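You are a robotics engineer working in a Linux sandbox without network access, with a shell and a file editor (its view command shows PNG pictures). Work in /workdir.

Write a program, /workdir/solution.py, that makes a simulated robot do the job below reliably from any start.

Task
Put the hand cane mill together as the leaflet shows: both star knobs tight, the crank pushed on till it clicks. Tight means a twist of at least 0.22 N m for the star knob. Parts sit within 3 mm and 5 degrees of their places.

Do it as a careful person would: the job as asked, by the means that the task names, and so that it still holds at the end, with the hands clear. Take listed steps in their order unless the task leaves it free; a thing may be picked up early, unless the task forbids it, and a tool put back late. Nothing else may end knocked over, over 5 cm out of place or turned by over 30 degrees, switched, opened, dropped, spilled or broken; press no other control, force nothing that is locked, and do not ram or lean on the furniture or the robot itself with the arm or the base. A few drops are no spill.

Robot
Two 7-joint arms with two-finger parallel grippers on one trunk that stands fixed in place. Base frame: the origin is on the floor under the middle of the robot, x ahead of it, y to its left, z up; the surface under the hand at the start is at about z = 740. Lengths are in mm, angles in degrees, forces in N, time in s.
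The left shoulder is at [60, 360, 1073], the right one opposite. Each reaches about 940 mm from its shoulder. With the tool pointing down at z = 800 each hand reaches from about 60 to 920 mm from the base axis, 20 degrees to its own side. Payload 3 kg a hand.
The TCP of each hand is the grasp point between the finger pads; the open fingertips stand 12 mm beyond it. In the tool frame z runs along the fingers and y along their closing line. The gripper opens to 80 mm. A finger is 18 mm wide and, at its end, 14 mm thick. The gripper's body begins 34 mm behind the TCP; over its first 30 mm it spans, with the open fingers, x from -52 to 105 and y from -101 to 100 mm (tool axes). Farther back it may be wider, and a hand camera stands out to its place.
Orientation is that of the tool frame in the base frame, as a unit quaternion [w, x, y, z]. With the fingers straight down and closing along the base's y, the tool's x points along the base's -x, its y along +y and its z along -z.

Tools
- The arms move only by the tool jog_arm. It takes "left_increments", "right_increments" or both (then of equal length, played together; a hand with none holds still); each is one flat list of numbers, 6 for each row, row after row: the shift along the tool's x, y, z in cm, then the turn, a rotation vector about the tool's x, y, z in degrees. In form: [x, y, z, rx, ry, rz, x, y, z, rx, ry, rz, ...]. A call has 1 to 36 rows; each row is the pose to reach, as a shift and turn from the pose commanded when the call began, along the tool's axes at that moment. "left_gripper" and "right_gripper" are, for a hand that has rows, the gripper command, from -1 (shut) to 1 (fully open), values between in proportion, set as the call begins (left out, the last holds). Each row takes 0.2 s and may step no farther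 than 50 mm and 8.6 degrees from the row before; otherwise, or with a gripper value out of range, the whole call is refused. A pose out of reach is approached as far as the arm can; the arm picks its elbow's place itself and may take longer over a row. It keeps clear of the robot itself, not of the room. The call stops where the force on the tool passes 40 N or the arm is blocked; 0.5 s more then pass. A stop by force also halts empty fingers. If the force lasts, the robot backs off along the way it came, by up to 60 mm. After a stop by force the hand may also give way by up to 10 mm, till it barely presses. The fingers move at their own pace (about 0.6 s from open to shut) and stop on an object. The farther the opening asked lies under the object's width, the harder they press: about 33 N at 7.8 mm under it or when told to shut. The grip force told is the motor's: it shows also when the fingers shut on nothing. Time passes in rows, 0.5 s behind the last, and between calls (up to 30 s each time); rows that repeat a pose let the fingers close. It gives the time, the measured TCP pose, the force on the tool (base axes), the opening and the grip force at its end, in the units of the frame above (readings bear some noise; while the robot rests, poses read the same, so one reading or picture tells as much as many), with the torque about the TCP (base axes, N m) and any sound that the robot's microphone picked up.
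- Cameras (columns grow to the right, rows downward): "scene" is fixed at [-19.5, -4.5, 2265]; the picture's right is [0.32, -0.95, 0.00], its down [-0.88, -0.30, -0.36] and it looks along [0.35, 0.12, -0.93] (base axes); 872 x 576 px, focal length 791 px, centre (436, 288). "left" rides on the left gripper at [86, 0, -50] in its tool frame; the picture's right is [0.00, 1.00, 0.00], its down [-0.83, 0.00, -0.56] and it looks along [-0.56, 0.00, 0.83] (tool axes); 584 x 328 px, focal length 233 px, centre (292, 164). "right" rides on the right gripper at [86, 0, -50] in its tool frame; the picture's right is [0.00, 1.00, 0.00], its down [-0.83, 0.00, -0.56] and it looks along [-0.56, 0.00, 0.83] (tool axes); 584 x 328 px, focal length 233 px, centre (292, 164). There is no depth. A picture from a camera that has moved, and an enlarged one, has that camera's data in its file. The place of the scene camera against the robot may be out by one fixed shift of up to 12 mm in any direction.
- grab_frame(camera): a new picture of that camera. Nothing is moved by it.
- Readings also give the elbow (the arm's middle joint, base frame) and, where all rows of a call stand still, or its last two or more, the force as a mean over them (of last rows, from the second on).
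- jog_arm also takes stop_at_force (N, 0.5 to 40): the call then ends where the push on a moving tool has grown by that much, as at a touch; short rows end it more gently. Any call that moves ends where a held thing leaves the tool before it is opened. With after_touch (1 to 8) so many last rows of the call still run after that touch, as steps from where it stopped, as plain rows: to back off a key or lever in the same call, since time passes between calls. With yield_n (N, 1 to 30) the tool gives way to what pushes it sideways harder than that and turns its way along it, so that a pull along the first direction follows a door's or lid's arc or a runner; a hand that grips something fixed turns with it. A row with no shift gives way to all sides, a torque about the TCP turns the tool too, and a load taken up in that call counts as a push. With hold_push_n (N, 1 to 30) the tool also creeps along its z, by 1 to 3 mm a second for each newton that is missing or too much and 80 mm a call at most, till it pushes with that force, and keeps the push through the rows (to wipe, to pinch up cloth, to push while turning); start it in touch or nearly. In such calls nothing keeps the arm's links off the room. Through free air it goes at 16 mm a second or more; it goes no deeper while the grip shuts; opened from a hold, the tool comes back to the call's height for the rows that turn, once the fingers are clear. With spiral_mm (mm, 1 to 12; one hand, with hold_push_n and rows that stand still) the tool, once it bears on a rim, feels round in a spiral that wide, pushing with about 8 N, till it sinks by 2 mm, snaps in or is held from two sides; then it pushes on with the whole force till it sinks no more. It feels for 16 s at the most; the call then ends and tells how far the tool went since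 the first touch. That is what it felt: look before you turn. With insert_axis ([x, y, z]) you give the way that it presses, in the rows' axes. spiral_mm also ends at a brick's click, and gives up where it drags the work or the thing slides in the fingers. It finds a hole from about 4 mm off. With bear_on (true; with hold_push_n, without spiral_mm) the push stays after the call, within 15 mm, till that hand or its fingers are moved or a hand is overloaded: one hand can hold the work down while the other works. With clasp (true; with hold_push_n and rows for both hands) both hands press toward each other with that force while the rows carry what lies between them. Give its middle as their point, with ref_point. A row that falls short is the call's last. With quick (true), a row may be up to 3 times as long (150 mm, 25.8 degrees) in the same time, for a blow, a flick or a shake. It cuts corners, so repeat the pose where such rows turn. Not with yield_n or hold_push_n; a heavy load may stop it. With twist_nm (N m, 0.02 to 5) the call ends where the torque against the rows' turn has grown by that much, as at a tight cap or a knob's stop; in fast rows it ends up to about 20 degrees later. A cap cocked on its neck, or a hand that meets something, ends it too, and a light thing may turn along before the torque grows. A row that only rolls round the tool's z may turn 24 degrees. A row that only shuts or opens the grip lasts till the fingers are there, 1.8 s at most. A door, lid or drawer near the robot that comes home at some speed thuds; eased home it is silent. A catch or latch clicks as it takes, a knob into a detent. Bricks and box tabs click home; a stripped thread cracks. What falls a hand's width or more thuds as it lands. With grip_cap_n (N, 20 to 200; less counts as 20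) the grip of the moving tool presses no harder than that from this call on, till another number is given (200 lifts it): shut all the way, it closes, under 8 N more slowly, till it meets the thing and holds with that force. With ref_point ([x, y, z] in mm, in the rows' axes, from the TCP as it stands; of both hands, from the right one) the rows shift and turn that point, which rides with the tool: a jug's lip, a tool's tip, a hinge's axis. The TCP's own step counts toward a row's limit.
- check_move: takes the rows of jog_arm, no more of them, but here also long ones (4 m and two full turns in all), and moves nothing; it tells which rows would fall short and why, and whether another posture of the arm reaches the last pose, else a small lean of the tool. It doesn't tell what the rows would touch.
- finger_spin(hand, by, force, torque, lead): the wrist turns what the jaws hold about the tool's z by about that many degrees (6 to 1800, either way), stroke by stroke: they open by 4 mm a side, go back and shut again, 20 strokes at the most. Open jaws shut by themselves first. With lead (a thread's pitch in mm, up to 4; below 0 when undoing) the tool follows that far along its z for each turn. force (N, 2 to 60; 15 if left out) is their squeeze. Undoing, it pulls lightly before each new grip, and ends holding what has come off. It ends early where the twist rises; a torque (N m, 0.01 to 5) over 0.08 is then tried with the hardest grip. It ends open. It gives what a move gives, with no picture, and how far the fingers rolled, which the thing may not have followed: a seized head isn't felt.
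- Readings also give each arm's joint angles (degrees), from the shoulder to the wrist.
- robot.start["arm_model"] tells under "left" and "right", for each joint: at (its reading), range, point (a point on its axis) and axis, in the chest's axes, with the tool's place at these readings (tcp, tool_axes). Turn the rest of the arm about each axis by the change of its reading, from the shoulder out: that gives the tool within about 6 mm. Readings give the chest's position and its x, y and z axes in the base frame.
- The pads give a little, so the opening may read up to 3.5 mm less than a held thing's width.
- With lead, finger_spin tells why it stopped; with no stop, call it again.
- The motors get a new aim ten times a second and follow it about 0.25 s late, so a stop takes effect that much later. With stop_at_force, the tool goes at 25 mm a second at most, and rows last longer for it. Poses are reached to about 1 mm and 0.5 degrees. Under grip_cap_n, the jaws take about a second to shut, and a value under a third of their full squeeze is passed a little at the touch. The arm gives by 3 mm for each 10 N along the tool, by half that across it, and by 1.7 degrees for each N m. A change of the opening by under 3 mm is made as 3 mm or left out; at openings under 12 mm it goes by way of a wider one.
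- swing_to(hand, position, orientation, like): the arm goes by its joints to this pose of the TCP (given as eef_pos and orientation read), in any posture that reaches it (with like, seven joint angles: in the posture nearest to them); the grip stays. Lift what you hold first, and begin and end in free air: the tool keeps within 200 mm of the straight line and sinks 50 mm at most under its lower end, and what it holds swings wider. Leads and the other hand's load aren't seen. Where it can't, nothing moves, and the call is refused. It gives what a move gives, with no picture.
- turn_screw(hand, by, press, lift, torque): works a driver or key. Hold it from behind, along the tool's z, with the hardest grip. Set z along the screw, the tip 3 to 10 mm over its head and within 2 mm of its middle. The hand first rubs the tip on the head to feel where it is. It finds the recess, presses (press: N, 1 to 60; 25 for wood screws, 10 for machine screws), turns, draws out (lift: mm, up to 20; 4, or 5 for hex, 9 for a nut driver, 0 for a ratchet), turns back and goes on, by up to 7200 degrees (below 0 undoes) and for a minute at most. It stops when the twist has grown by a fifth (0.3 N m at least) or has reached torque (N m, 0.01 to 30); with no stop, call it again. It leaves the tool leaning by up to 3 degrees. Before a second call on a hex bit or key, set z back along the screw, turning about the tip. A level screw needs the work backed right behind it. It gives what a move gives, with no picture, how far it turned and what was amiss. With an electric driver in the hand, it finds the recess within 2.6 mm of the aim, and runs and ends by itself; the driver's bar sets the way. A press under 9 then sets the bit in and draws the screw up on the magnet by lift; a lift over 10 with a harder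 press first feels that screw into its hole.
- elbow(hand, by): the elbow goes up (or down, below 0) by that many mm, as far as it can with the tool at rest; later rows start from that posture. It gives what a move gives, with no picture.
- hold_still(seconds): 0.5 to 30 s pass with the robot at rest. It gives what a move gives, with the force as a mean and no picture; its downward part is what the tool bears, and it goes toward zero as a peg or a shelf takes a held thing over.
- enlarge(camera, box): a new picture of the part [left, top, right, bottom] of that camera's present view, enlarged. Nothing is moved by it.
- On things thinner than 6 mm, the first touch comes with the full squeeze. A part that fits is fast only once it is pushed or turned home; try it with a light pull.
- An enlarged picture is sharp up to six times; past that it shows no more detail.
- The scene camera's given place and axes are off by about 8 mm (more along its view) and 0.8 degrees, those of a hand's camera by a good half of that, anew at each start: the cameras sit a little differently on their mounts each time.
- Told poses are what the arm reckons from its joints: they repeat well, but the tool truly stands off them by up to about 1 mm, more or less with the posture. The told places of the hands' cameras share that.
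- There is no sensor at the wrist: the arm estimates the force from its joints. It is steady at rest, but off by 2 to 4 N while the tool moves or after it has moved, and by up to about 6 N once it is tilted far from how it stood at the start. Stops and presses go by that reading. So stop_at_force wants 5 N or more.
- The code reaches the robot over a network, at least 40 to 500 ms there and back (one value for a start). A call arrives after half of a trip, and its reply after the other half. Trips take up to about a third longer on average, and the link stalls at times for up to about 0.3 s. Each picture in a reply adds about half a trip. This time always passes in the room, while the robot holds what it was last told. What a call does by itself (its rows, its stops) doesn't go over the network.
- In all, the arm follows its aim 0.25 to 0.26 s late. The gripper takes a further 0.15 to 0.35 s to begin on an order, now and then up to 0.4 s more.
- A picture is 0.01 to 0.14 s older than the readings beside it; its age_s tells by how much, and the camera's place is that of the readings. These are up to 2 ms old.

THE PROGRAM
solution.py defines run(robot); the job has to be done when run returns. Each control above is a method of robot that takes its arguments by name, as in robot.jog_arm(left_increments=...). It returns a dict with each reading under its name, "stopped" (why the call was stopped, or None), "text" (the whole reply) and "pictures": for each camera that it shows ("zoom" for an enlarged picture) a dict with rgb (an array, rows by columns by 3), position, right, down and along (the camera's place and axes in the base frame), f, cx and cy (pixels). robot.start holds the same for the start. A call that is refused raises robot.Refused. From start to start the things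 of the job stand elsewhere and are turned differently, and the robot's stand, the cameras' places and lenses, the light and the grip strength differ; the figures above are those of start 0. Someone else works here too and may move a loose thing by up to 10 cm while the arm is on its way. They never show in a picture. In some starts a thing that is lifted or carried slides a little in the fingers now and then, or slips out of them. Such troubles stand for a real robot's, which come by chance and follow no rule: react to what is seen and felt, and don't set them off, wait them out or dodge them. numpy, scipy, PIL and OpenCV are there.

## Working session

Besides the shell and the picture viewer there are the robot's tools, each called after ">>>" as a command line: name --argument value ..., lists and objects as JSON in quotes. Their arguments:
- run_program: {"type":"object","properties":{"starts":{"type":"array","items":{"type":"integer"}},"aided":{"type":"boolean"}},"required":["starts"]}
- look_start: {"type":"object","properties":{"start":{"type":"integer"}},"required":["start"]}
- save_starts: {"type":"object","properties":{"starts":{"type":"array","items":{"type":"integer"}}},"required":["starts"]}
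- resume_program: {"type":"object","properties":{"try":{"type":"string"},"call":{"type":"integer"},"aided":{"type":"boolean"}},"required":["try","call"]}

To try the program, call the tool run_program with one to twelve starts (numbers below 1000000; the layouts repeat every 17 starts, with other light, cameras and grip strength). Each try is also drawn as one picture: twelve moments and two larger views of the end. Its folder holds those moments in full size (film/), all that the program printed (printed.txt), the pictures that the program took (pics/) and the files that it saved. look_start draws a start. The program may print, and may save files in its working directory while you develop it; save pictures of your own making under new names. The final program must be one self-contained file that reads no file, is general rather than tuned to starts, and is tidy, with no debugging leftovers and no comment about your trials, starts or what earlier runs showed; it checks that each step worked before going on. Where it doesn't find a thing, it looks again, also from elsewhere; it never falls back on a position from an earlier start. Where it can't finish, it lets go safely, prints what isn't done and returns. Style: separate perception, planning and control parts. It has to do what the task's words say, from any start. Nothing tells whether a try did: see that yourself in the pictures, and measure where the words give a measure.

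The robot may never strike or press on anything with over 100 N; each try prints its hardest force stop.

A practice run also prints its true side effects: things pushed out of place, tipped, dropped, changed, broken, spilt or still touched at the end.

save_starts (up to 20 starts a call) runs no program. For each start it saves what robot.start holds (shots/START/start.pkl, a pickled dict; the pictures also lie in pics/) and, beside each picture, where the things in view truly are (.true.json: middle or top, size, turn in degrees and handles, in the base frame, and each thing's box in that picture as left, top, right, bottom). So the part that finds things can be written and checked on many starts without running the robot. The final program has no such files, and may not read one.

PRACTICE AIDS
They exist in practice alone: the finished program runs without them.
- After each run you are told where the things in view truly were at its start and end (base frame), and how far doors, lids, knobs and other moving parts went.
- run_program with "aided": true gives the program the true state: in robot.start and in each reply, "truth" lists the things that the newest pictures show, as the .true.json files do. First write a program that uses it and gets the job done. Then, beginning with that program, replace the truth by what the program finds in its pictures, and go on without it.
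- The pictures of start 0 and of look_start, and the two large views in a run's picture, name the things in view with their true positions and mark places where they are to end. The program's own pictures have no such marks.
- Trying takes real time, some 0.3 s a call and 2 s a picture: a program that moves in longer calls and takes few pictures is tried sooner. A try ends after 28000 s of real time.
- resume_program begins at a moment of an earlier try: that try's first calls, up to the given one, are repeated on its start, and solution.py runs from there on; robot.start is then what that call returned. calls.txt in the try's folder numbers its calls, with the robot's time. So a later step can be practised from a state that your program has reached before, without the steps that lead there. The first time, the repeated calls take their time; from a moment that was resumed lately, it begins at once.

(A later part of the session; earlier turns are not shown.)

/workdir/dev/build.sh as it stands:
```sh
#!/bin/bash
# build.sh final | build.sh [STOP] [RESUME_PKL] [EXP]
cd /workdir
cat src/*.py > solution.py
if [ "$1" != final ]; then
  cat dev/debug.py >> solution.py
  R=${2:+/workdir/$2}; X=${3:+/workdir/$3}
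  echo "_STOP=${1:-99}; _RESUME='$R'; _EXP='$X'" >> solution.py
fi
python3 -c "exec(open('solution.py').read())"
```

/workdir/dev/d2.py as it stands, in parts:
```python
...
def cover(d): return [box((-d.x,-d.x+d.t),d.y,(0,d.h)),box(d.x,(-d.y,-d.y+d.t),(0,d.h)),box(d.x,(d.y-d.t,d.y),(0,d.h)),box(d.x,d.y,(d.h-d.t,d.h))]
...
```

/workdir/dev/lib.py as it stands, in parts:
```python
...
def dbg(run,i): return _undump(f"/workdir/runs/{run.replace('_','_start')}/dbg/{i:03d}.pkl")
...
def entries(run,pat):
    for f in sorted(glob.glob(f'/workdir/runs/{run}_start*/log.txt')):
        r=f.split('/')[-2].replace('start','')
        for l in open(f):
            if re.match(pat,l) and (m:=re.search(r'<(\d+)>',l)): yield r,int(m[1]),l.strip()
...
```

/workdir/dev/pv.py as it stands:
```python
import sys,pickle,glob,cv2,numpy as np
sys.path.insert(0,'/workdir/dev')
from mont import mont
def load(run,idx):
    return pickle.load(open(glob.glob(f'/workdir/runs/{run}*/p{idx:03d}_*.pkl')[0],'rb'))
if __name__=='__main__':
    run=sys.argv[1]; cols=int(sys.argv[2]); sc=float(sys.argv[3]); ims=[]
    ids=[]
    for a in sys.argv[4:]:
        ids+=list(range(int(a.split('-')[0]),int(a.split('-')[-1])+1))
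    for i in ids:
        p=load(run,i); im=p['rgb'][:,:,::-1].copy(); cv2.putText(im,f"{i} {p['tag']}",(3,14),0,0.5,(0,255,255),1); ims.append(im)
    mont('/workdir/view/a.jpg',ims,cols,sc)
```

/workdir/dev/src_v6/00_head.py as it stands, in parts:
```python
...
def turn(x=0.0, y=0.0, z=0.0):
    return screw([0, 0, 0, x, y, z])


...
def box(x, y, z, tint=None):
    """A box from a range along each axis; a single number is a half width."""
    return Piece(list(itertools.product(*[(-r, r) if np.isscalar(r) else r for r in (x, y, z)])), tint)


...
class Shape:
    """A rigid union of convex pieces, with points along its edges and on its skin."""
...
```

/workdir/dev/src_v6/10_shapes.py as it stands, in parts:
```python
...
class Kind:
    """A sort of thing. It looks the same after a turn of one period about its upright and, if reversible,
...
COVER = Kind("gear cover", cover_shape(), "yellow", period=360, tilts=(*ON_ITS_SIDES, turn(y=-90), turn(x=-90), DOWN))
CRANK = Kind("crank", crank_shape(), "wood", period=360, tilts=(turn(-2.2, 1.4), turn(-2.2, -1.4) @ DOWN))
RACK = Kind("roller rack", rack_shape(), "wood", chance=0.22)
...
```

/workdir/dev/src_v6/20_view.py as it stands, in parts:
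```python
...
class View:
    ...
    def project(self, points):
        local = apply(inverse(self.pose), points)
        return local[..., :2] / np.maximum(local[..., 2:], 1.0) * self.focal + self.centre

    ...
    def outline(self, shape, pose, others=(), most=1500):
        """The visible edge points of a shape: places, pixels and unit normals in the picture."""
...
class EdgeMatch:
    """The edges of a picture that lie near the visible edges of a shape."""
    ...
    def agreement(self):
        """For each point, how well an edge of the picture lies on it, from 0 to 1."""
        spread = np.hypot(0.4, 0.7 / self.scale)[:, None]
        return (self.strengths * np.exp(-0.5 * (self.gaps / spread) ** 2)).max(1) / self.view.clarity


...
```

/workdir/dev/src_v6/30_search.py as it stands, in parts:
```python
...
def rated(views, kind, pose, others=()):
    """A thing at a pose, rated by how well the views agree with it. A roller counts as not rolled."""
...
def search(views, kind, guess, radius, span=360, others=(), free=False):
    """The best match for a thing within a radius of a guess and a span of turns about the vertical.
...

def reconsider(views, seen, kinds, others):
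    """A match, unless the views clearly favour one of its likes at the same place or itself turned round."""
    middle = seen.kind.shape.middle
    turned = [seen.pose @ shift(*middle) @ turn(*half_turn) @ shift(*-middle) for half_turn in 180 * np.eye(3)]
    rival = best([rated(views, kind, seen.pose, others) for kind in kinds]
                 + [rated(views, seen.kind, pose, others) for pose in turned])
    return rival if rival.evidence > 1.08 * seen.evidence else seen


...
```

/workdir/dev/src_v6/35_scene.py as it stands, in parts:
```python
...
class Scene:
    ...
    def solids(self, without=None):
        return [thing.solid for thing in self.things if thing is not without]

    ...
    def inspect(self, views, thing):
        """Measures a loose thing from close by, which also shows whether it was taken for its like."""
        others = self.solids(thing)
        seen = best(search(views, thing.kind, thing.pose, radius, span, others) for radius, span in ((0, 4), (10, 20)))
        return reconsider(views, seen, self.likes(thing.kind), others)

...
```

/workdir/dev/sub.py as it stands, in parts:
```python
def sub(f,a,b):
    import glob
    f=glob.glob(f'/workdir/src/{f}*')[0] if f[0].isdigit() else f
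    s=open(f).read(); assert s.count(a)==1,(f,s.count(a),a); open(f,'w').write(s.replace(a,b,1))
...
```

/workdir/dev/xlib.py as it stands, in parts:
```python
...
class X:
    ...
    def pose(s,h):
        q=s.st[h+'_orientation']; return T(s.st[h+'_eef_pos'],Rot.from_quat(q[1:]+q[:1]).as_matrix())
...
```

```bash
cd /workdir && cat src/35_scene.py
```

```text
def calibrate(views, frame):
    """A hand camera's error on its mount and the frame's pose, from views of the frame and the fingers."""
    correction, guess = np.eye(4), frame
    slack = np.array([4, 4, 10, 0.5, 0.5, 0.5, 10, 10, 0.5, 0.03, 0.03, 3])
    for reach in (14, 12, 9, 7, 5, 4, 3, 2, 1.5, 1, 0.6):
        matches, levers = [], []
        for view in views:
            view.pose = view.told @ correction
            matches.append(EdgeMatch(view, FRAME.shape, frame, reach))
            levers.append(np.c_[-matches[-1].levers(view.pose), matches[-1].levers(frame)])
            if reach < 3:
                matches.append(EdgeMatch(view, *view.blockers[0], reach))
                levers.append(np.pad(-matches[-1].levers(view.pose), ((0, 0), (0, 6))))
        step = settle(matches, levers, np.r_[unscrew(correction), unscrew(inverse(guess) @ frame)], slack, reach)
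        correction, frame = correction @ screw(step[:6]), frame @ screw(step[6:])
    for view in views:
        view.pose = view.told @ correction
    return correction, frame


@lru_cache(maxsize=20)
def squeezed_buffer(opening):
    squeeze = np.diag([1, min((opening + 0.8) / 22, 1), 1, 1])
    return replace(BUFFER, shape=Shape([piece.moved(squeeze) for piece in BUFFER.shape.pieces], 1.0))


def held_pose(views, thing, tool, opening, others):
    """Where a thing is in the fingers: as it was, unless it is clearly seen to have slid or turned."""
    kind = squeezed_buffer(opening) if thing.kind is BUFFER else thing.kind
    sag = 3 if kind is PAN else 0.4
    roll = FIXED if kind.period == ROUND else 0.4
    firm, slid = [0.4, 0.3, 0.4, sag, 0.7, roll], [4, 0.3, 4, sag, 6, 7 * roll]
    clearly, found = 0.03 if kind is COVER else 0.08, []
    for slack, reach, doubt in ((firm, 3, 0), (slid, 2, clearly), (slid, 6, clearly), (slid, 12, clearly + 0.04)):
        pose = fit(views, kind.shape, thing.pose, slack, reach, others, tool)
        found.append((rated(views, kind, pose, others), doubt))
    return max(found, key=lambda entry: entry[0].score - entry[1])[0]


class Camera:
    def __init__(self, robot, name):
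        self.robot = robot
        self.name = name
        self.correction = np.eye(4)
        self.clarity = 1.0
        self.cast = np.zeros(2)

    def view(self, blockers=()):
        reply = self.robot.grab_frame(camera=self.name)
        return View(reply["pictures"][self.name], self.correction, self.clarity, blockers, self.cast)

    def close_up(self, view, spot, radius):
        """An enlarged view round a spot of the present view, or that view itself if little would be gained."""
        zoom = min(view.size[1] / (2 * radius * view.scale(spot)), 4 if view.scale(spot) > 0.4 else 6)
        if zoom < 1.4:
            return view
        half = view.size / zoom / 2
        middle = np.clip(view.project(spot), half, view.size - half)
        reply = self.robot.enlarge(camera=self.name, box=[int(edge) for edge in (*middle - half, *middle + half)])
        return View(reply["pictures"]["zoom"], self.correction, self.clarity, view.blockers, self.cast)

    def balance(self, views, frame):
        """Takes out the camera's colour cast: the table round the frame is of a slightly warm grey."""
        hues = []
        for view in views:
            near = np.linalg.norm(view.ground - frame.pose[:3, 3], axis=-1) < 260
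            free = grown(view.silhouette([frame.solid, *view.blockers]), 8) == 0
            hues.append(np.stack(view.hues[:2], -1)[near & free] + view.cast)
        self.cast = np.median(np.vstack(hues), axis=0) - (0, 0.05)

    def align(self, view, frame):
        """Takes out the camera's error, given where the frame truly stands. Tells whether that worked."""
        self.balance([view], frame)
        views = [self.close_up(view, frame.middle, 190)]
        level = search(views, FRAME, frame.pose, 60, 6).pose
        pose = fit(views, FRAME.shape, level, [10, 10, 10, 1, 1, 1], 4, axes=shift(*frame.middle))
        self.correction = inverse(view.told) @ frame.pose @ inverse(pose) @ view.pose
        return rated(views, FRAME, pose).convinces


# Kinds that look alike go together. The ones that are easiest to tell come first.
FAMILIES = [(COVER,), (BRIDGE,), (LEAFLET,), (BUFFER,), (KNOB,), (LONG_ROLLER, SHORT_ROLLER), (RACK,),
            (PINNED_BLOCK, LOW_BLOCK, TALL_BLOCK), (CRANK,), (PAN, SIEVE)]
SUPPORTS = (FRAME, PAN, SIEVE, SHORT_ROLLER, LONG_ROLLER, BRIDGE, RACK, STAND)
HARD_TO_TELL = (SHORT_ROLLER, COVER)


def in_place(pose, places):
    return any(np.less(apart(pose, place), (3, 5)).all() for place in places)


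def family_of(kind):
    return next(family for family in FAMILIES if kind in family)


class Scene:
    """What is known to stand where on the table, and which sightings have turned out to be mirages."""

    def __init__(self):
        self.frame = None
        self.table = Shape([box((150, 950), 850, 2000)])
        self.things = []
        self.strangers = []
        self.mirages = []
        self.last_seen = {}

    def solids(self, without=None):
        return [thing.solid for thing in self.things if thing is not without]

    def loose(self, kind):
        return [thing for thing in self.things if thing.loose and thing.kind is kind]

    def fitted(self, kind):
        return next(thing for thing in self.things if not thing.loose and thing.kind is kind)

    def missing(self, family):
        return [kind for kind in family for _ in range(kind.count - sum(thing.kind is kind for thing in self.things))]

    def likes(self, kind):
        """The kinds that may be taken for one, as far as any of them are still to be fitted."""
        return [like for like in family_of(kind) if self.loose(like) or self.missing([like])]

    def forget(self, thing):
        self.things = [other for other in self.things if other is not thing]
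        if not thing.doubtful:
            self.last_seen[thing.kind] = thing.spot

    def note(self, thing):
        """Adds a thing seen from close by. If it is one too many, the others of its kind have to be found anew."""
        if not self.missing([thing.kind]):
            for other in self.loose(thing.kind):
                self.forget(other)
        self.things.append(thing)

    # With a camera that overlooks the table

    def find_frame(self, camera, overview):
        self.things = [replace(frame, loose=False) for frame in survey(camera, overview, [FRAME], [], self.table)]
        self.frame = next(iter(self.things), None)
        return self.frame

    def find_missing(self, camera, overview, tumbled):
        for family in FAMILIES:
            if self.missing(family):
                known = self.things + [mirage for mirage in self.mirages if mirage.kind in family]
                found = survey(camera, overview, self.missing(family), known, self.table, tumbled)
                self.things += [replace(thing, doubtful=tumbled or thing.kind in HARD_TO_TELL) for thing in found]
        if self.missing([STAND]):
            self.things += [Thing(STAND, bridge.pose @ shift(z=-BRIDGE.level)) for bridge in self.loose(BRIDGE)]
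        for thing in self.things:
            thing.loose &= thing.kind not in (LEAFLET, RACK, STAND)

    def take_stock(self, camera, overview):
        """Finds the table and those things on it that have not been seen clearly. Tells whether all have now."""
        def is_faint(thing):
            return thing.loose and thing.score < thing.kind.chance + 0.1

        bare = bare_table(overview, self.frame)
        self.table = table_top(overview, self.frame, bare)
        self.things = [thing for thing in self.things if not (is_faint(thing) and self.is_in_view(overview, thing))]
        self.find_missing(camera, overview, tumbled=False)
        self.strangers = strangers(overview, self.table, bare, self.solids())
        return not any(map(self.missing, FAMILIES)) and not any(map(is_faint, self.things))

    def is_in_view(self, overview, thing):
        return (overview.shows(overview.project(apply(thing.pose, thing.kind.shape.corners))).all()
                and share_in_sight(overview.eye, thing, overview.blockers + self.solids(thing)) > 0.8)

    def is_gone(self, camera, overview, thing):
        shape, others = thing.kind.shape, self.solids(thing)
        if not self.is_in_view(overview, thing):
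            return False
        pose = fit([overview], shape, thing.pose, standing_slack(3), 3, others, shift(*thing.middle))
        if rated([overview], thing.kind, pose, others).score > FAIR_MATCH:
            return False
        view = camera.close_up(overview, thing.middle, 2 * shape.radius)
        return search([view], thing.kind, thing.pose, 10, 20, others).score < FAIR_MATCH

    def refresh(self, camera, overview):
        """Forgets the loose things that are seen to be gone, and looks for all that are missing."""
        for thing in self.things:
            if thing.loose and self.is_gone(camera, overview, thing):
                self.forget(thing)
        self.find_missing(camera, overview, tumbled=True)

    # With the near views of a hand camera

    def inspect(self, views, thing):
        """Measures a loose thing from close by, which also shows whether it was taken for its like."""
        others = self.solids(thing)
        seen = best(search(views, thing.kind, thing.pose, radius, span, others) for radius, span in ((0, 4), (10, 20)))
        return reconsider(views, seen, self.likes(thing.kind), others)

    def touch_up(self, views, thing):
        """Corrects a loose thing's pose if the views happen to show it clearly."""
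        if views[-1].shows(views[-1].project(thing.middle), 20):
            seen = search(views, thing.kind, thing.pose, 9, 6, self.solids(thing))
            if seen.score > 1.2 * thing.kind.chance:
                thing.pose = seen.pose

    def remeasure(self, views, thing):
        """A fixed thing's pose as the arm reckons it in its present posture."""
        others = self.solids(thing)
        pose = fit(views, thing.kind.shape, thing.pose, [0.5, 0.5, 0.3, 0.03, 0.03, 0.1], 2, others)
        return pose if rated(views, thing.kind, pose, others).score > FAIR_MATCH else thing.pose

    def pan_error(self, views):
        """The shift by which the pan, with the sieve in it, is seen to be off the middle of the frame."""
        frame = fit(views, FRAME.shape, self.frame.pose, [1, 1, 0.5, 0.03, 0.03, 0.2], 3, self.solids(self.frame))
        middle = frame @ shift(z=PLATE) @ turn(z=90)
        seen = search(views, FULL_PAN, middle, 9, 8, [(FRAME.shape, frame)])
        return (seen.pose - middle)[:3, 3] if seen.convinces else np.zeros(3)

    def confirm(self, views, thing, poses):
        """Whether the views show a thing in one of some poses; if so, that pose is noted."""
        others = self.solids(thing)
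        guess = best(rated(views, thing.kind, pose, others) for pose in poses).pose
        if thing.kind in (PAN, SIEVE):
            guess = search(views, thing.kind, guess, 9, 8, others).pose
        pose = fit(views, thing.kind.shape, guess, [1.5, 1.5, 0.2, 0.2, 0.2, 2], 3, others, shift(*guess[:3, 3]))
        thing.score = rated(views, thing.kind, pose, others).score
        seen = thing.score > FAIR_MATCH and in_place(pose, poses)
        if seen:
            thing.pose = pose
        return seen

    def leads(self, views, kind, place):
        """The likeliest spots round a place for a missing thing, which may lie on another."""
        others = [thing.solid for thing in self.things
                  if thing.kind not in SUPPORTS or kind.tint in (None, thing.kind.tint)]
        ruled_out = [mirage.spot for mirage in self.mirages if mirage.kind is kind]
        return [spot for spot in blobs(views, kind, others, self.table, np.arange(8, 200, 6), 10)
                if np.linalg.norm(spot[:2] - place) < (500 if kind.tint else 220)
                and all(np.linalg.norm(spot - other) > 10 for other in ruled_out)][:3]

    def identify(self, views, kind, spot, guesses):
        """Works out how a missing thing of a kind, or its like, lies at a spot. Tells whether one is there."""
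        others, kinds = self.solids(), self.likes(kind)

        def likeliest(*groups):
            above = [thing for thing in itertools.chain(*groups) if thing.kind.shape.bottom(thing.pose) > TABLE - 4]
            return best([Thing(kind, shift(*spot)), *above])

        seen = likeliest(*(recognise(views, like, spot, like.lies, others) for like in kinds))
        askew = likeliest([search(views, seen.kind, seen.pose, 0, 0, others, free=True)],
                          (search(views, kind, guess, 5, 60, others, free=True) for guess in guesses))
        if max(seen.score, askew.score) < 1.4 * kind.chance:
            askew = likeliest([askew], recognise_askew(views, kind, spot, others))
        if askew.score > seen.score + 0.07 and not (seen.convinces and in_place(askew.pose, kind.twins(seen.pose))):
            seen = askew
        seen = reconsider(views, seen, kinds, others)
        if seen.convinces:
            self.note(seen)
        else:
            self.mirages.append(Thing(kind, guesses[0]))
        return seen.convinces
```

```bash
cd /workdir && cat > /tmp/c12.py <<'EOF'
from lib import *
LAB=Shape(COVER.shape.pieces + [box((-16,-15.7), 30.4, (68.3, 110))], 2.5)
def own_edges(views,shape,pose,rival,others):
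    out=[np.zeros(0)]
    for v in views:
        m=EdgeMatch(v,shape,pose,1,others); px=v.outline(shape,rival,others)[1]
        if len(px)==0 or len(m.points)==0: continue
        own=cKDTree(px).query(v.project(m.points))[0]>2+3*m.scale
        out.append(m.agreement()[own])
    return np.concatenate(out)
for run in sys.argv[1:]:
  seen={}
  for r,i,l in entries(run,'(identify|inspect) gear'):
    seen[(r,l[:4])]=seen.get((r,l[:4]),0)+1
    if seen[(r,l[:4])]>2: continue
    views,data=dbg(r,i); s=data[0]
    if l.startswith('ident'):
        if not data[-1]: continue
        th=s.things[-1]; oth=s.solids(th)
    else:
        th=search(views,COVER,data[1].pose,10,20,s.solids(data[1])); oth=s.solids(data[1])
    p,q=th.pose,th.pose@turn(z=180)
    f=lambda x:'%.2f(%d)'%(x.sum()/(len(x)+5),len(x))
    o=[]
    for sh in (COVER.shape,LAB):
        o+= [f(own_edges(views,sh,p,q,oth)),f(own_edges(views,sh,q,p,oth)),'|']
    print(r,l[:4],'yaw %4.0f up %.2f'%(np.degrees(np.arctan2(p[1,0],p[0,0])),p[2,2]),*o)
EOF
timeout 550 dev/py /tmp/c12.py 048 045 041
```

```text
048_57 iden yaw  117 up 1.00 0.37(74) 0.06(36) | 0.50(92) 0.05(51) |
048_57 insp yaw  117 up 1.00 0.82(46) 0.02(90) | 0.86(93) 0.00(24) |
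048_5796 iden yaw   66 up 1.00 0.55(81) 0.23(77) | 0.81(117) 0.08(71) |
048_5796 insp yaw   67 up 1.00 0.82(46) 0.40(88) | 0.83(93) 0.00(26) |
048_58 iden yaw  -14 up 1.00 0.54(78) 0.19(66) | 0.81(98) 0.01(58) |
048_58 insp yaw  -14 up 1.00 0.70(46) 0.14(91) | 0.77(94) 0.00(24) |
048_58 insp yaw    0 up 1.00 0.69(46) 0.10(89) | 0.77(93) 0.00(25) |
048_59 iden yaw  -22 up 1.00 0.03(25) 0.55(53) | 0.02(50) 0.71(28) |
048_59 insp yaw  -23 up 1.00 0.12(46) 0.39(90) | 0.07(93) 0.35(24) |
048_59 insp yaw  -23 up 1.00 0.08(46) 0.21(89) | 0.04(93) 0.28(23) |
048_59 iden yaw   62 up -0.00 0.68(39) 0.00(48) | 0.50(77) 0.00(87) |
048_60 iden yaw -103 up 1.00 0.58(79) 0.03(76) | 0.82(105) 0.03(59) |
048_60 insp yaw -103 up 1.00 0.81(46) 0.15(91) | 0.83(92) 0.17(58) |
048_61 iden yaw   97 up 1.00 0.51(70) 0.28(60) | 0.68(68) 0.02(57) |
048_61 insp yaw   97 up 1.00 0.79(46) 0.14(89) | 0.84(93) 0.00(23) |
048_62 iden yaw  179 up 1.00 0.40(75) 0.05(62) | 0.64(59) 0.04(105) |
048_62 insp yaw  179 up 1.00 0.35(90) 0.09(46) | 0.51(22) 0.06(92) |
048_62 iden yaw  179 up 1.00 0.49(75) 0.05(64) | 0.69(62) 0.04(105) |
048_62 insp yaw  179 up 1.00 0.36(90) 0.03(46) | 0.45(28) 0.03(95) |
048_71 iden yaw   28 up 1.00 0.24(46) 0.33(67) | 0.28(101) 0.01(55) |
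048_71 insp yaw   27 up 1.00 0.86(46) 0.52(91) | 0.83(94) 0.00(30) |
048_71 insp yaw  -93 up 1.00 0.44(46) 0.14(90) | 0.46(93) 0.01(26) |
048_72 iden yaw  -40 up 1.00 0.66(64) 0.12(73) | 0.79(101) 0.04(60) |
048_72 insp yaw  -40 up 1.00 0.77(46) 0.06(90) | 0.83(93) 0.00(24) |
048_73 iden yaw -115 up 1.00 0.59(76) 0.01(61) | 0.75(79) 0.01(57) |
048_73 insp yaw -115 up 1.00 0.73(46) 0.08(88) | 0.80(93) 0.01(22) |
045_46 iden yaw   -2 up 1.00 0.61(76) 0.11(76) | 0.77(109) 0.02(71) |
045_46 insp yaw   -2 up 1.00 0.96(46) 0.08(90) | 0.63(93) 0.01(26) |
045_47 iden yaw   -5 up 1.00 0.58(77) 0.34(64) | 0.81(87) 0.00(58) |
045_47 insp yaw   -5 up 1.00 0.81(46) 0.17(90) | 0.82(93) 0.00(22) |
045_48 iden yaw   34 up 1.00 0.28(46) 0.11(56) | 0.53(119) 0.14(41) |
045_48 insp yaw   34 up 1.00 0.92(46) 0.02(90) | 0.59(93) 0.00(24) |
045_49 iden yaw -144 up 1.00 0.56(90) 0.02(48) | 0.59(79) 0.05(119) |
045_49 insp yaw -144 up 1.00 0.38(91) 0.03(46) | 0.50(29) 0.04(95) |
045_49 insp yaw  119 up 1.00 0.79(46) 0.04(90) | 0.84(93) 0.01(24) |
045_50 iden yaw   66 up 1.00 0.66(81) 0.08(77) | 0.82(112) 0.07(89) |
045_50 insp yaw   67 up 1.00 0.83(46) 0.02(90) | 0.76(93) 0.00(24) |
045_51 iden yaw   13 up 1.00 0.63(77) 0.06(54) | 0.84(104) 0.01(59) |
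045_51 insp yaw   13 up 1.00 0.81(46) 0.31(94) | 0.86(87) 0.06(24) |
045_51 insp yaw   31 up 1.00 0.80(46) 0.15(89) | 0.85(93) 0.00(25) |
045_52 iden yaw -165 up 1.00 0.50(78) 0.11(71) | 0.61(97) 0.09(125) |
045_52 insp yaw -165 up 1.00 0.62(46) 0.05(90) | 0.73(94) 0.00(24) |
045_8842 iden yaw  -56 up 1.00 0.56(64) 0.03(64) | 0.64(126) 0.04(86) |
045_8842 insp yaw  -56 up 1.00 0.00(0) 0.00(0) | 0.00(0) 0.00(0) |
045_8842 insp yaw -120 up 1.00 0.65(46) 0.07(90) | 0.73(93) 0.01(24) |
041_34 iden yaw   13 up 1.00 0.63(77) 0.03(56) | 0.87(110) 0.02(66) |
041_34 insp yaw   13 up 1.00 0.78(46) 0.19(94) | 0.84(84) 0.05(20) |
041_34 insp yaw   30 up 1.00 0.70(46) 0.07(89) | 0.78(93) 0.00(23) |
041_36 iden yaw  -56 up 1.00 0.51(66) 0.03(65) | 0.51(123) 0.03(88) |
041_36 insp yaw  -56 up 1.00 0.00(0) 0.00(0) | 0.00(0) 0.00(0) |
041_36 insp yaw -120 up 1.00 0.37(46) 0.18(90) | 0.61(93) 0.01(26) |
041_37 iden yaw   28 up 1.00 0.84(44) 0.01(68) | 0.85(99) 0.02(53) |
041_37 insp yaw   28 up 1.00 0.84(46) 0.56(90) | 0.84(94) 0.01(28) |
041_37 insp yaw  -90 up 1.00 0.59(46) 0.05(90) | 0.76(93) 0.01(24) |
041_38 iden yaw  -40 up 1.00 0.74(63) 0.09(74) | 0.83(102) 0.07(59) |
041_38 insp yaw  -40 up 1.00 0.83(46) 0.04(90) | 0.86(93) 0.00(24) |
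041_39 iden yaw -115 up 1.00 0.59(77) 0.02(64) | 0.76(89) 0.02(58) |
041_39 insp yaw -115 up 1.00 0.78(46) 0.10(88) | 0.79(93) 0.02(24) |
041_40 iden yaw  117 up 1.00 0.39(80) 0.18(77) | 0.65(79) 0.13(133) |
041_40 insp yaw  117 up 1.00 0.81(46) 0.03(91) | 0.84(93) 0.01(25) |
041_41 iden yaw  -14 up 1.00 0.59(78) 0.01(69) | 0.84(96) 0.01(60) |
041_41 insp yaw  -14 up 1.00 0.85(46) 0.08(92) | 0.84(108) 0.10(76) |
041_41 insp yaw  -90 up 1.00 0.69(46) 0.32(91) | 0.81(93) 0.00(23) |
041_42 iden yaw  158 up 1.00 0.54(61) 0.06(26) | 0.71(40) 0.04(50) |
041_42 insp yaw  158 up 1.00 0.45(91) 0.06(46) | 0.22(24) 0.03(93) |
041_42 insp yaw  120 up 1.00 0.82(46) 0.11(89) | 0.89(93) 0.00(25) |
041_43 iden yaw -103 up 1.00 0.60(80) 0.08(78) | 0.79(108) 0.01(72) |
041_43 insp yaw -103 up 1.00 0.80(46) 0.16(90) | 0.84(93) 0.01(24) |
041_45 iden yaw  178 up 1.00 0.50(69) 0.06(60) | 0.74(58) 0.02(101) |
041_45 insp yaw  179 up 1.00 0.49(92) 0.04(46) | 0.50(26) 0.02(94) |
041_45 insp yaw  120 up 1.00 0.80(46) 0.05(90) | 0.85(94) 0.00(25) |
```

```bash
cd /workdir && cat > /tmp/e1.py <<'EOF'
from sub import *
sub('10','''CRANK = Kind("crank"''','''LABELLED_COVER = Shape(COVER.shape.pieces + [box((-16, -15.7), 30.4, (68.3, 110))], 2.5)
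CRANK = Kind("crank"''')
sub('30','''def reconsider(views''','''def faced_right(views, cover, others):
    """The cover as matched or turned round, judged by the few edges in which the two differ."""
    def own_edges(pose, rival):
        agreement = []
        for view in views:
            match = EdgeMatch(view, LABELLED_COVER, pose, 1, others)
            gaps, _ = cKDTree(view.outline(LABELLED_COVER, rival, others)[1]).query(view.project(match.points))
            agreement.extend(match.agreement()[gaps > 2 + 3 * match.scale])
        return sum(agreement) / (len(agreement) + 5)

    turned = cover.pose @ turn(z=180)
    if own_edges(turned, cover.pose) > own_edges(cover.pose, turned) + 0.05:
        return rated(views, COVER, turned, others)
    return cover


def reconsider(views''')
sub('30','''    return rival if rival.evidence > 1.08 * seen.evidence else seen
''','''    if rival.evidence > 1.08 * seen.evidence:
        seen = rival
    return faced_right(views, seen, others) if seen.kind is COVER else seen
''')
EOF
dev/py /tmp/e1.py && grep -n cKDTree src/00_head.py && cat > /tmp/c13.py <<'EOF'
from lib import *
import copy
yaw=lambda p:np.degrees(np.arctan2(p[1,0],p[0,0]))
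for run in sys.argv[1:]:
  seen={}
  for r,i,l in entries(run,'(identify|inspect) gear'):
    seen[(r,l[:4])]=seen.get((r,l[:4]),0)+1
    if seen[(r,l[:4])]>2: continue
    views,data=dbg(r,i); s=data[0]
    if l.startswith('ident'):
        if not data[-1]: continue
        th=s.things[-1]; oth=s.solids(th)
        new=reconsider(views,th,[COVER],oth)
    else:
        th=data[1]; new=s.inspect(views,th)
    print(r,l[:4],'%4.0f -> %4.0f %.2f'%(yaw(th.pose),yaw(new.pose),new.score),end=' | ')
EOF
bash dev/build.sh; timeout 550 dev/py /tmp/c13.py 048 045
```

```text
21:from scipy.spatial import ConvexHull, cKDTree
208:        return cKDTree(np.vstack([self.wires, self.skin[0]]))
048_57 iden  117 ->  117 0.52 | 048_57 insp  117 ->  117 0.68 | 048_5796 iden   66 ->   66 0.45 | 048_5796 insp   66 ->   67 0.69 | 048_58 iden  -14 ->  -14 0.47 | 048_58 insp  -14 ->  -14 0.61 | 048_58 insp    0 ->    0 0.66 | 048_59 iden  -22 ->  158 0.67 | 048_59 insp  -22 ->  157 0.55 | 048_59 insp  -23 ->  157 0.54 | 048_59 iden   62 ->   62 0.67 | 048_60 iden -103 -> -103 0.59 | 048_60 insp -103 -> -103 0.61 | 048_61 iden   97 ->   97 0.57 | 048_61 insp   97 ->   97 0.66 | 048_62 iden  179 ->  179 0.63 | 048_62 insp  179 ->  179 0.58 | 048_62 iden  179 ->  179 0.64 | 048_62 insp  179 ->  179 0.57 | 048_71 iden   28 ->   28 0.60 | 048_71 insp   28 ->   27 0.77 | 048_71 insp  -90 ->  -93 0.61 | 048_72 iden  -40 ->  -40 0.60 | 048_72 insp  -40 ->  -40 0.63 | 048_73 iden -115 -> -115 0.68 | 048_73 insp -115 -> -115 0.64 | 045_46 iden   -2 ->   -2 0.60 | 045_46 insp   -2 ->   -2 0.83 | 045_47 iden   -5 ->   -5 0.61 | 045_47 insp   -5 ->   -5 0.68 | 045_48 iden   34 ->   34 0.61 | 045_48 insp   34 ->   34 0.72 | 045_49 iden -144 -> -144 0.60 | 045_49 insp -144 -> -144 0.59 | 045_49 insp  120 ->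  119 0.69 | 045_50 iden   66 ->   66 0.55 | 045_50 insp   66 ->   67 0.73 | 045_51 iden   13 ->   13 0.66 | 045_51 insp   13 ->   13 0.87 | 045_51 insp   30 ->   31 0.77 | 045_52 iden -165 -> -165 0.59 | 045_52 insp -165 -> -165 0.61 | 045_8842 iden  -56 ->  -56 0.71 | 045_8842 insp  -56 ->  -56 0.79 | 045_8842 insp -120 -> -120 0.60 | 
```

```bash
cd /workdir && cat src/70_job.py
```

```text
# =============================================================================
# Job
# =============================================================================

ATTEMPTS, PATIENCE = 30, 2000.0
TWIST, TIGHT_TWIST = 0.45, 0.3


class Job:
    def __init__(self, robot):
        self.arms = {hand: Arm(robot, hand) for hand in ("left", "right")}
        self.overhead = Camera(robot, "scene") if View(robot.start["pictures"]["scene"]).is_overhead() else None
        self.scene = Scene()
        self.planner = Planner(self.scene, {hand: arm.linkage for hand, arm in self.arms.items()})
        self.filled = {}
        self.fastened = set()
        self.transfer = None

    @property
    def time(self):
        return max(arm.reply["time"] for arm in self.arms.values())

    def arm_solids(self):
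        return [solid for arm in self.arms.values() for solid in arm.solids]

    # Getting about

    def travel(self, arm, goal, opening=None):
        for other in self.arms.values():
            if other is not arm:
                self.park(other)
        if arm.is_at(arm.rest, 20, 10):
            arm.swing(arm.linkage.aloft(goal))
        self.carry(arm, goal, opening)
        arm.raise_elbow()

    def carry(self, arm, goal, opening=None):
        carried = [(hand_shape(round(opening or arm.opening)), np.eye(4))]
        if arm.held:
            carried.append((arm.held.kind.shape, arm.within))
        solids = self.scene.solids(arm.held) + self.scene.strangers
        arm.move(route(arm.linkage, arm.joints, arm.pose, goal, carried, solids), opening=opening)

    def park(self, arm):
        if not arm.is_at(arm.rest, 20, 10):
            self.carry(arm, arm.linkage.aloft(arm.pose))
            arm.swing(arm.rest)

    def park_both(self):
        for arm in self.arms.values():
            self.park(arm)

    # Finding things

    def overviews(self):
        """Cameras with their views of the whole table: the one overhead, if any, then the hands' from high up."""
        if self.overhead:
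            self.park_both()
            yield self.overhead, self.overhead.view(self.arm_solids())
        for arm in sorted(self.arms.values(), key=lambda arm: -arm.camera.clarity):
            self.park_both()
            arm.release(80)
            arm.swing(arm.lookout)
            yield arm.camera, arm.look()[0]

    def prepare(self):
        """Finds the frame, gauges the cameras on it and takes stock of the table."""
        if not any(self.scene.find_frame(camera, overview) and all(map(self.calibrate, self.arms.values()))
                   for camera, overview in self.overviews()):
            raise Setback("the mill's frame is not to be seen")
        self.park_both()
        if self.overhead and not self.overhead.align(self.overhead.view(self.arm_solids()), self.scene.frame):
            self.overhead = None
        for camera, overview in self.overviews():
            if self.scene.take_stock(camera, overview):
                break

    def calibrate(self, arm):
        """Finds the error of a hand's camera by looking at the frame from three sides."""
        frame, views = self.scene.frame, []
        facing = arm.linkage.bearing(frame.pose)[0]
        for angle, opening in ((-80, 70), (0, 40), (80, 16)):
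            self.travel(arm, shift(*frame.pose[:3, 3]) @ turn(z=facing + angle) @ shift(-30, 0, 225) @ DOWN, opening)
            views += arm.look()
        correction, pose = calibrate(views, search(views[1:2], FRAME, frame.pose, 40, 6).pose)
        seen = rated(views, FRAME, pose)
        if seen.convinces:
            arm.camera.correction = correction
            arm.camera.clarity = np.clip(arm.camera.clarity * seen.score / SHARP_MATCH, 0.6, 1)
            frame.pose = pose
            arm.camera.balance(views, frame)
        return seen.convinces

    def walk_round(self, thing):
        """Wide and close views of a hand camera from several sides of where a thing may be, the freest last."""
        arms = sorted(self.arms.values(), key=lambda arm: arm.linkage.bearing(thing.pose)[1] / arm.camera.clarity ** 2)
        arm, poses = max(((arm, self.planner.vantages(arm.hand, thing)) for arm in arms), key=lambda pair: len(pair[1]))
        looks = []
        for pose in reversed(poses):
            with suppress(Setback):
                self.travel(arm, pose, 80)
                looks.append(arm.look(thing.middle, thing.kind.shape.radius + 25))
        return [look[0] for look in looks], [look[-1] for look in looks]

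    def examine(self, thing):
        """Works out how a part lies, given about where it is. Tells whether it is there."""
        homes = [seat.homes(self.scene)[0] for seat in self.open_seats() if seat.kind is thing.kind]
        guesses = [thing.pose, *(home for home in homes if apart(home, thing.pose)[0] < 40)]
        _, views = self.walk_round(thing)
        self.scene.forget(thing)
        return bool(views) and self.scene.identify(views, thing.kind, thing.spot, guesses)

    def hunt(self, kind):
        """Looks for a missing part with the hand cameras: where it was last, at the mill, then all over the table."""
        def supposed(spot):
            return Thing(kind, shift(*spot - kind.patch[0]), doubtful=True)

        likely = [spot[:2] for spot in (self.scene.last_seen.get(kind), self.scene.frame.middle) if spot is not None]
        grid = itertools.product((450, 720), (-450, -150, 150, 450))
        for place in likely + sorted(grid, key=lambda point: np.linalg.norm(point - likely[0])):
            views, _ = self.walk_round(supposed(np.r_[place, TABLE + 20]))
            if views and any(self.examine(supposed(spot)) for spot in self.scene.leads(views, kind, place)):
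                return
        self.scene.mirages.clear()
        raise Setback(f"a {kind.name} is nowhere to be seen")

    def verify(self, kind):
        """Examines the doubtful parts of a kind. Tells whether none of that kind is missing then."""
        for thing in self.scene.loose(kind):
            if thing.doubtful and thing in self.scene.things:
                self.examine(thing)
        return not self.scene.missing([kind])

    def account_for(self, kind):
        """Brings the scene up to date, till it is known how all parts of a kind lie."""
        glance = [(self.overhead, self.overhead.view(self.arm_solids()))] if self.overhead else []
        for camera, overview in itertools.chain(glance, self.overviews()):
            self.scene.refresh(camera, overview)
            if self.verify(kind):
                return
        for _ in self.scene.missing(family_of(kind)):
            if self.scene.missing([kind]):
                self.hunt(kind)

    # Handling parts

    def take(self, arm, transfer):
        """Takes hold of a part; tells whether it lay as the plan took it to."""
        thing, grip, hold = transfer.thing, transfer.grip, transfer.take
        thing.pose = hold.pose
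        self.travel(arm, stand_off(hold.pose @ grip.pose, grip), hold.opening)
        views = arm.look(thing.middle, thing.kind.shape.radius + 12)
        seen = self.scene.inspect(views, thing)
        if not (seen.convinces or seen.score > FAIR_MATCH and in_place(seen.pose, [thing.pose])):
            raise Mislaid(thing, "is no longer as it was")
        if seen.kind is not thing.kind or apart(seen.pose, thing.pose)[1] > 45:
            self.examine(thing)
            return False
        thing.pose = hold.pose = seen.pose
        tool = thing.pose @ grip.pose
        for other in self.scene.things:
            if other.loose and other is not thing and room(hand_shape(hold.opening), tool, [other.solid], 12) < 12:
                self.scene.touch_up(views[:1], other)
        if np.isinf(crowding(hold.opening, tool, grip, self.scene.solids(thing)) + self.planner.strain(arm.hand, tool)):
            return False
        arrived = arm.feel([stand_off(tool, grip), tool]) < 2
        if arrived and thing.kind is CRANK and transfer.seat:
            # The fingers go back against the crank's arm, so that their tips stay off the bearing blocks.
            arm.feel([shift(*-1.5 * thing.pose[:3, 1]) @ arm.pose] * 3)
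        if not (arrived and arm.grasp(thing, grip)):
            arm.release(hold.opening)
            raise Mislaid(thing, "was not where the fingers reached for it")
        return True

    def sight(self, arm):
        """Measures how the held part sits in the fingers. Gives the views, or none if they don't show it."""
        thing = arm.held
        views = arm.look(thing.middle, thing.kind.shape.radius + 8)
        seen = held_pose(views, thing, arm.pose, arm.opening, self.scene.solids(thing))
        if seen.score < FAIR_MATCH:
            return []
        thing.pose, arm.within = seen.pose, inverse(arm.pose) @ seen.pose
        return views

    def put_down(self, arm, grip, hold):
        thing, tool = arm.held, hold.pose @ grip.pose
        self.travel(arm, shift(z=45) @ tool)
        seen = self.sight(arm) and grip.play < ROUGH
        if seen and workable(true := hold.pose @ inverse(arm.within), hold.opening):
            tool = true
        arm.feel([shift(z=30) @ tool, shift(z=-1) @ tool], 3)
        arm.release(hold.opening)
        thing.doubtful = not seen or hold.pose[2, 2] < 0.999 or not in_place(thing.pose, [hold.pose])
        thing.pose = hold.pose
        arm.move([stand_off(tool, grip)], 20)

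    def guide(self, arm, start, end):
        """Moves the held part straight from one pose to another, feeling for the way where it catches."""
        axis = unit((end - start)[:3, 3])
        arm.aim(start, axis)
        for radius in (3, 5, None):
            left = arm.slide(end[:3, 3], axis, 5 if apart(start, end)[0] > 30 else 2.5)
            if left < (3 + PITCH if arm.held.kind is KNOB else 3):
                return
            if radius:
                arm.spiral(axis, radius)
        raise Setback(f"the {arm.held.kind.name} stuck {left:.0f} mm short of where it was to go")

    def bring_home(self, arm, transfer, way_out):
        """Takes the held part from station to station into its seat, and notes the way out."""
        base, seat, thing = self.scene.fitted(transfer.seat.base), transfer.seat, transfer.thing
        place = inverse(base.pose) @ transfer.leave.pose
        arm.lift()
        self.travel(arm, base.pose @ shift(*seat.stations[0]) @ place @ inverse(arm.within))
        for here, there in zip(seat.stations, seat.stations[1:]):
            way_out.insert(0, arm.pose)
            views = self.sight(arm)
            tool, solids = transfer.leave.pose @ inverse(arm.within), self.scene.solids(thing)
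            if not views or np.isinf(release_height(seat, tool, transfer.leave.opening, solids, gap=-0.5)):
                raise Setback(f"the {thing.kind.name} does not sit in the fingers as it should")
            if there is seat.stations[-1] and seat.slide:
                there = (*there[:2], min(release_height(seat, tool, transfer.leave.opening, solids), seat.slide) or -1)
            origin = self.scene.remeasure(views, base)
            self.guide(arm, origin @ shift(*here) @ place, origin @ shift(*there) @ place)

    def withdraw(self, arm):
        """Lets go of a part in the mill and takes the hand back out."""
        arm.release(self.transfer.leave.opening)
        rise = max(TABLE + ABOVE_ALL + 25 - arm.pose[2, 3], 40)
        arm.move([arm.pose @ shift(z=-5), arm.pose @ shift(z=-rise)], 15)

    def wiggle(self, arm, home):
        """Moves the held pan or sieve round its play about a pose, and sets it down there.
        That takes the pan off a lug on which it may rest, and the sieve nudges the pan along with it."""
        corners = [home @ shift(1.8 * x, 1.5 * y, 1) for x, y in ((1, 1), (-1, 1), (-1, -1), (1, -1))]
        arm.feel([corner @ inverse(arm.within) for corner in corners for _ in range(3)], force=12)
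        arm.aim(home @ shift(z=1), home[:3, 2])
        arm.slide(apply(home, (0, 0, -0.5)), -home[:3, 2], 2)

    def centre(self, arm):
        """Sets the held pan or sieve down in the middle of the frame."""
        middle = self.scene.remeasure(self.sight(arm) or arm.look(), self.scene.frame) @ PAN_SEAT.pose
        if arm.held.kind is SIEVE:
            self.scene.fitted(PAN).pose = middle
            middle = middle @ self.transfer.seat.pose
        self.wiggle(arm, min(arm.held.kind.twins(middle), key=lambda twin: apart(twin, arm.held.pose)[1]))

    def true_up(self, arm, release_pose):
        """Takes hold of the sieve again and shifts the pan with it, if they are seen to be off the middle."""
        sieve = self.transfer.thing
        error = self.scene.pan_error(arm.look(sieve.middle, SIEVE.shape.radius + 8))
        if np.linalg.norm(error) > 1.5:
            goal = shift(*-error) @ release_pose
            way_in = [at_height(goal, arm.pose[2, 3]), shift(z=30) @ goal, shift(z=20) @ release_pose, release_pose]
            if arm.feel(way_in) < 2 and arm.grasp(sieve, self.transfer.grip):
                self.wiggle(arm, goal @ arm.within)
            self.withdraw(arm)

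    def screw_on(self, arm):
        """Spins the held knob down its stud till it is tight."""
        knob = arm.held
        stopped = next(filter(None, (arm.spin(TWIST) for _ in range(5))), "")
        slip = re.search(r"at about ([\d.]+) N m", stopped)
        if not (float(slip[1]) >= TIGHT_TWIST if slip else "torque" in stopped):
            raise Mislaid(knob, "did not come tight")

    def tuck_in(self, arm):
        """Dips one corner of the held cover into its pocket, slides it against the rim and stands the cover up."""
        for side in SIDES * 2:
            views = self.sight(arm)
            if not views:
                break
            home = self.scene.remeasure(views, self.scene.frame) @ self.transfer.seat.pose
            arm.feel([pose @ inverse(arm.within) for pose in tucking(home, side) for _ in range(2)], 2.5, 12)
            if arm.way_left(home[:3, 3], -home[:3, 2]) < 2.2:
                return
            arm.feel([shift(z=12) @ arm.pose])
        raise Setback("the gear cover did not go into its pocket")

    def push_on(self, arm):
        """Pushes the held crank on till it snaps, then draws the roller back to the middle of its play."""
        home = self.transfer.leave.pose
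        axis = home[:3, 1]
        for stride, force in ((1.5, 30), (0.6, 35)):
            arm.slide(home[:3, 3] + 28 * axis, axis, stride, force)
            if arm.heard("snap", "click"):
                arm.feel([shift(*-length * axis) @ arm.pose for length in (2, 2, 3.5, 3.5, 3.5)], force=12)
                if not arm.heard("pop"):
                    return
        raise Setback("the crank did not click")

    def insert(self, arm, transfer):
        """Fits the held part. A knob that already sits on its stud is only turned."""
        seat, thing, way_out = transfer.seat, transfer.thing, []
        finish = {PAN: self.centre, SIEVE: self.centre, KNOB: self.screw_on, COVER: self.tuck_in, CRANK: self.push_on}
        try:
            if thing.kind is not KNOB or np.linalg.norm((thing.pose - transfer.leave.pose)[:2, 3]) > 3:
                self.bring_home(arm, transfer, way_out)
            if thing.kind in finish:
                finish[thing.kind](arm)
                self.fastened.add(seat)
        except Setback:
            if arm.held and way_out:
                arm.feel(way_out, force=25)
            raise
        release_pose = arm.pose
        thing.pose, thing.doubtful = seat.homes(self.scene)[0], True
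        self.withdraw(arm)
        if thing.kind is SIEVE:
            self.true_up(arm, release_pose)
        self.check(arm, seat, thing)

    def check(self, arm, seat, thing):
        """Looks whether a part is in its seat, if need be from other sides."""
        for pose in [None, *self.planner.vantages(arm.hand, thing)]:
            if pose is not None:
                self.travel(arm, pose, 80)
            views = arm.look(thing.middle, thing.kind.shape.radius + 8)
            if self.scene.confirm(views, thing, seat.homes(self.scene)):
                return self.fill(seat, thing)
        raise Mislaid(thing, "is not to be seen in its place")

    def fill(self, seat, thing):
        thing.loose, self.filled[seat] = False, thing
        if thing.kind not in (PAN, KNOB, CRANK):
            thing.pose = seat.homes(self.scene)[0]

    # The steps

    def open_seats(self):
        """The empty seats of the first step that is not done."""
        return next(filter(None, ([seat for seat in step if seat not in self.filled] for step in LEAFLET_STEPS)), [])

    def advance(self, seats):
        """Does the next thing towards filling some seats."""
        kind = seats[0].kind
        self.account_for(kind)
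        for seat, thing in itertools.product(seats, self.scene.loose(kind)):
            if any(in_place(twin, seat.homes(self.scene)) for twin in kind.twins(thing.pose)):
                if seat in self.fastened or kind not in (KNOB, CRANK):
                    return self.fill(seat, thing)
        self.transfer = transfer = self.planner.next_transfer(seats)
        arm = self.arms[transfer.hand]
        if transfer.thing.doubtful:
            self.examine(transfer.thing)
        elif not self.take(arm, transfer):
            return
        elif transfer.seat:
            self.insert(arm, transfer)
        else:
            arm.lift()
            self.put_down(arm, transfer.grip, transfer.leave)

    def recover(self):
        """Puts down what a hand still holds, and gets the arms out of the way."""
        for arm in self.arms.values():
            if arm.held:
                self.put_down(arm, self.transfer.grip, self.planner.refuge(self.transfer))
        self.park_both()

    def do_step(self, step):
        setback, deadline = None, self.time + PATIENCE
        for _ in range(ATTEMPTS):
            try:
                if setback:
                    self.recover()
                self.advance(self.open_seats())
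                setback = None
            except Setback as latest:
                setback = latest
                if isinstance(setback, Mislaid):
                    self.scene.forget(setback.thing)
            if all(seat in self.filled for seat in step):
                return
            if self.time > deadline:
                break
        raise setback or Setback(f"the {step[0].kind.name} could not be brought to hand")

    def assemble(self):
        self.prepare()
        while step := self.open_seats():
            self.do_step(step)

    def stand_clear(self):
        """Sets down whatever is still held and takes the hands away."""
        try:
            self.recover()
        except Setback:
            for arm in self.arms.values():
                with suppress(Setback):
                    if arm.held:
                        arm.feel([at_height(arm.pose, TABLE)])
                        arm.release(min(arm.opening + 12, 80))
                    arm.jog([at_height(arm.pose, TABLE + 340)], 15)


def run(robot):
    job = Job(robot)
    try:
        job.assemble()
    except Setback as setback:
        print(f"Stopped: {setback}.")
    finally:
        job.stand_clear()
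        undone = [seat.kind.name for step in LEAFLET_STEPS for seat in step if seat not in job.filled]
        print(f"Not fitted: {', '.join(undone)}." if undone else "The mill is put together.")
```

```bash
cd /workdir && rm -rf dev/src_v7 && cp -r src dev/src_v7 && bash dev/build.sh && awk 'length>120' src/*.py | head
```

```text
(no output)
```

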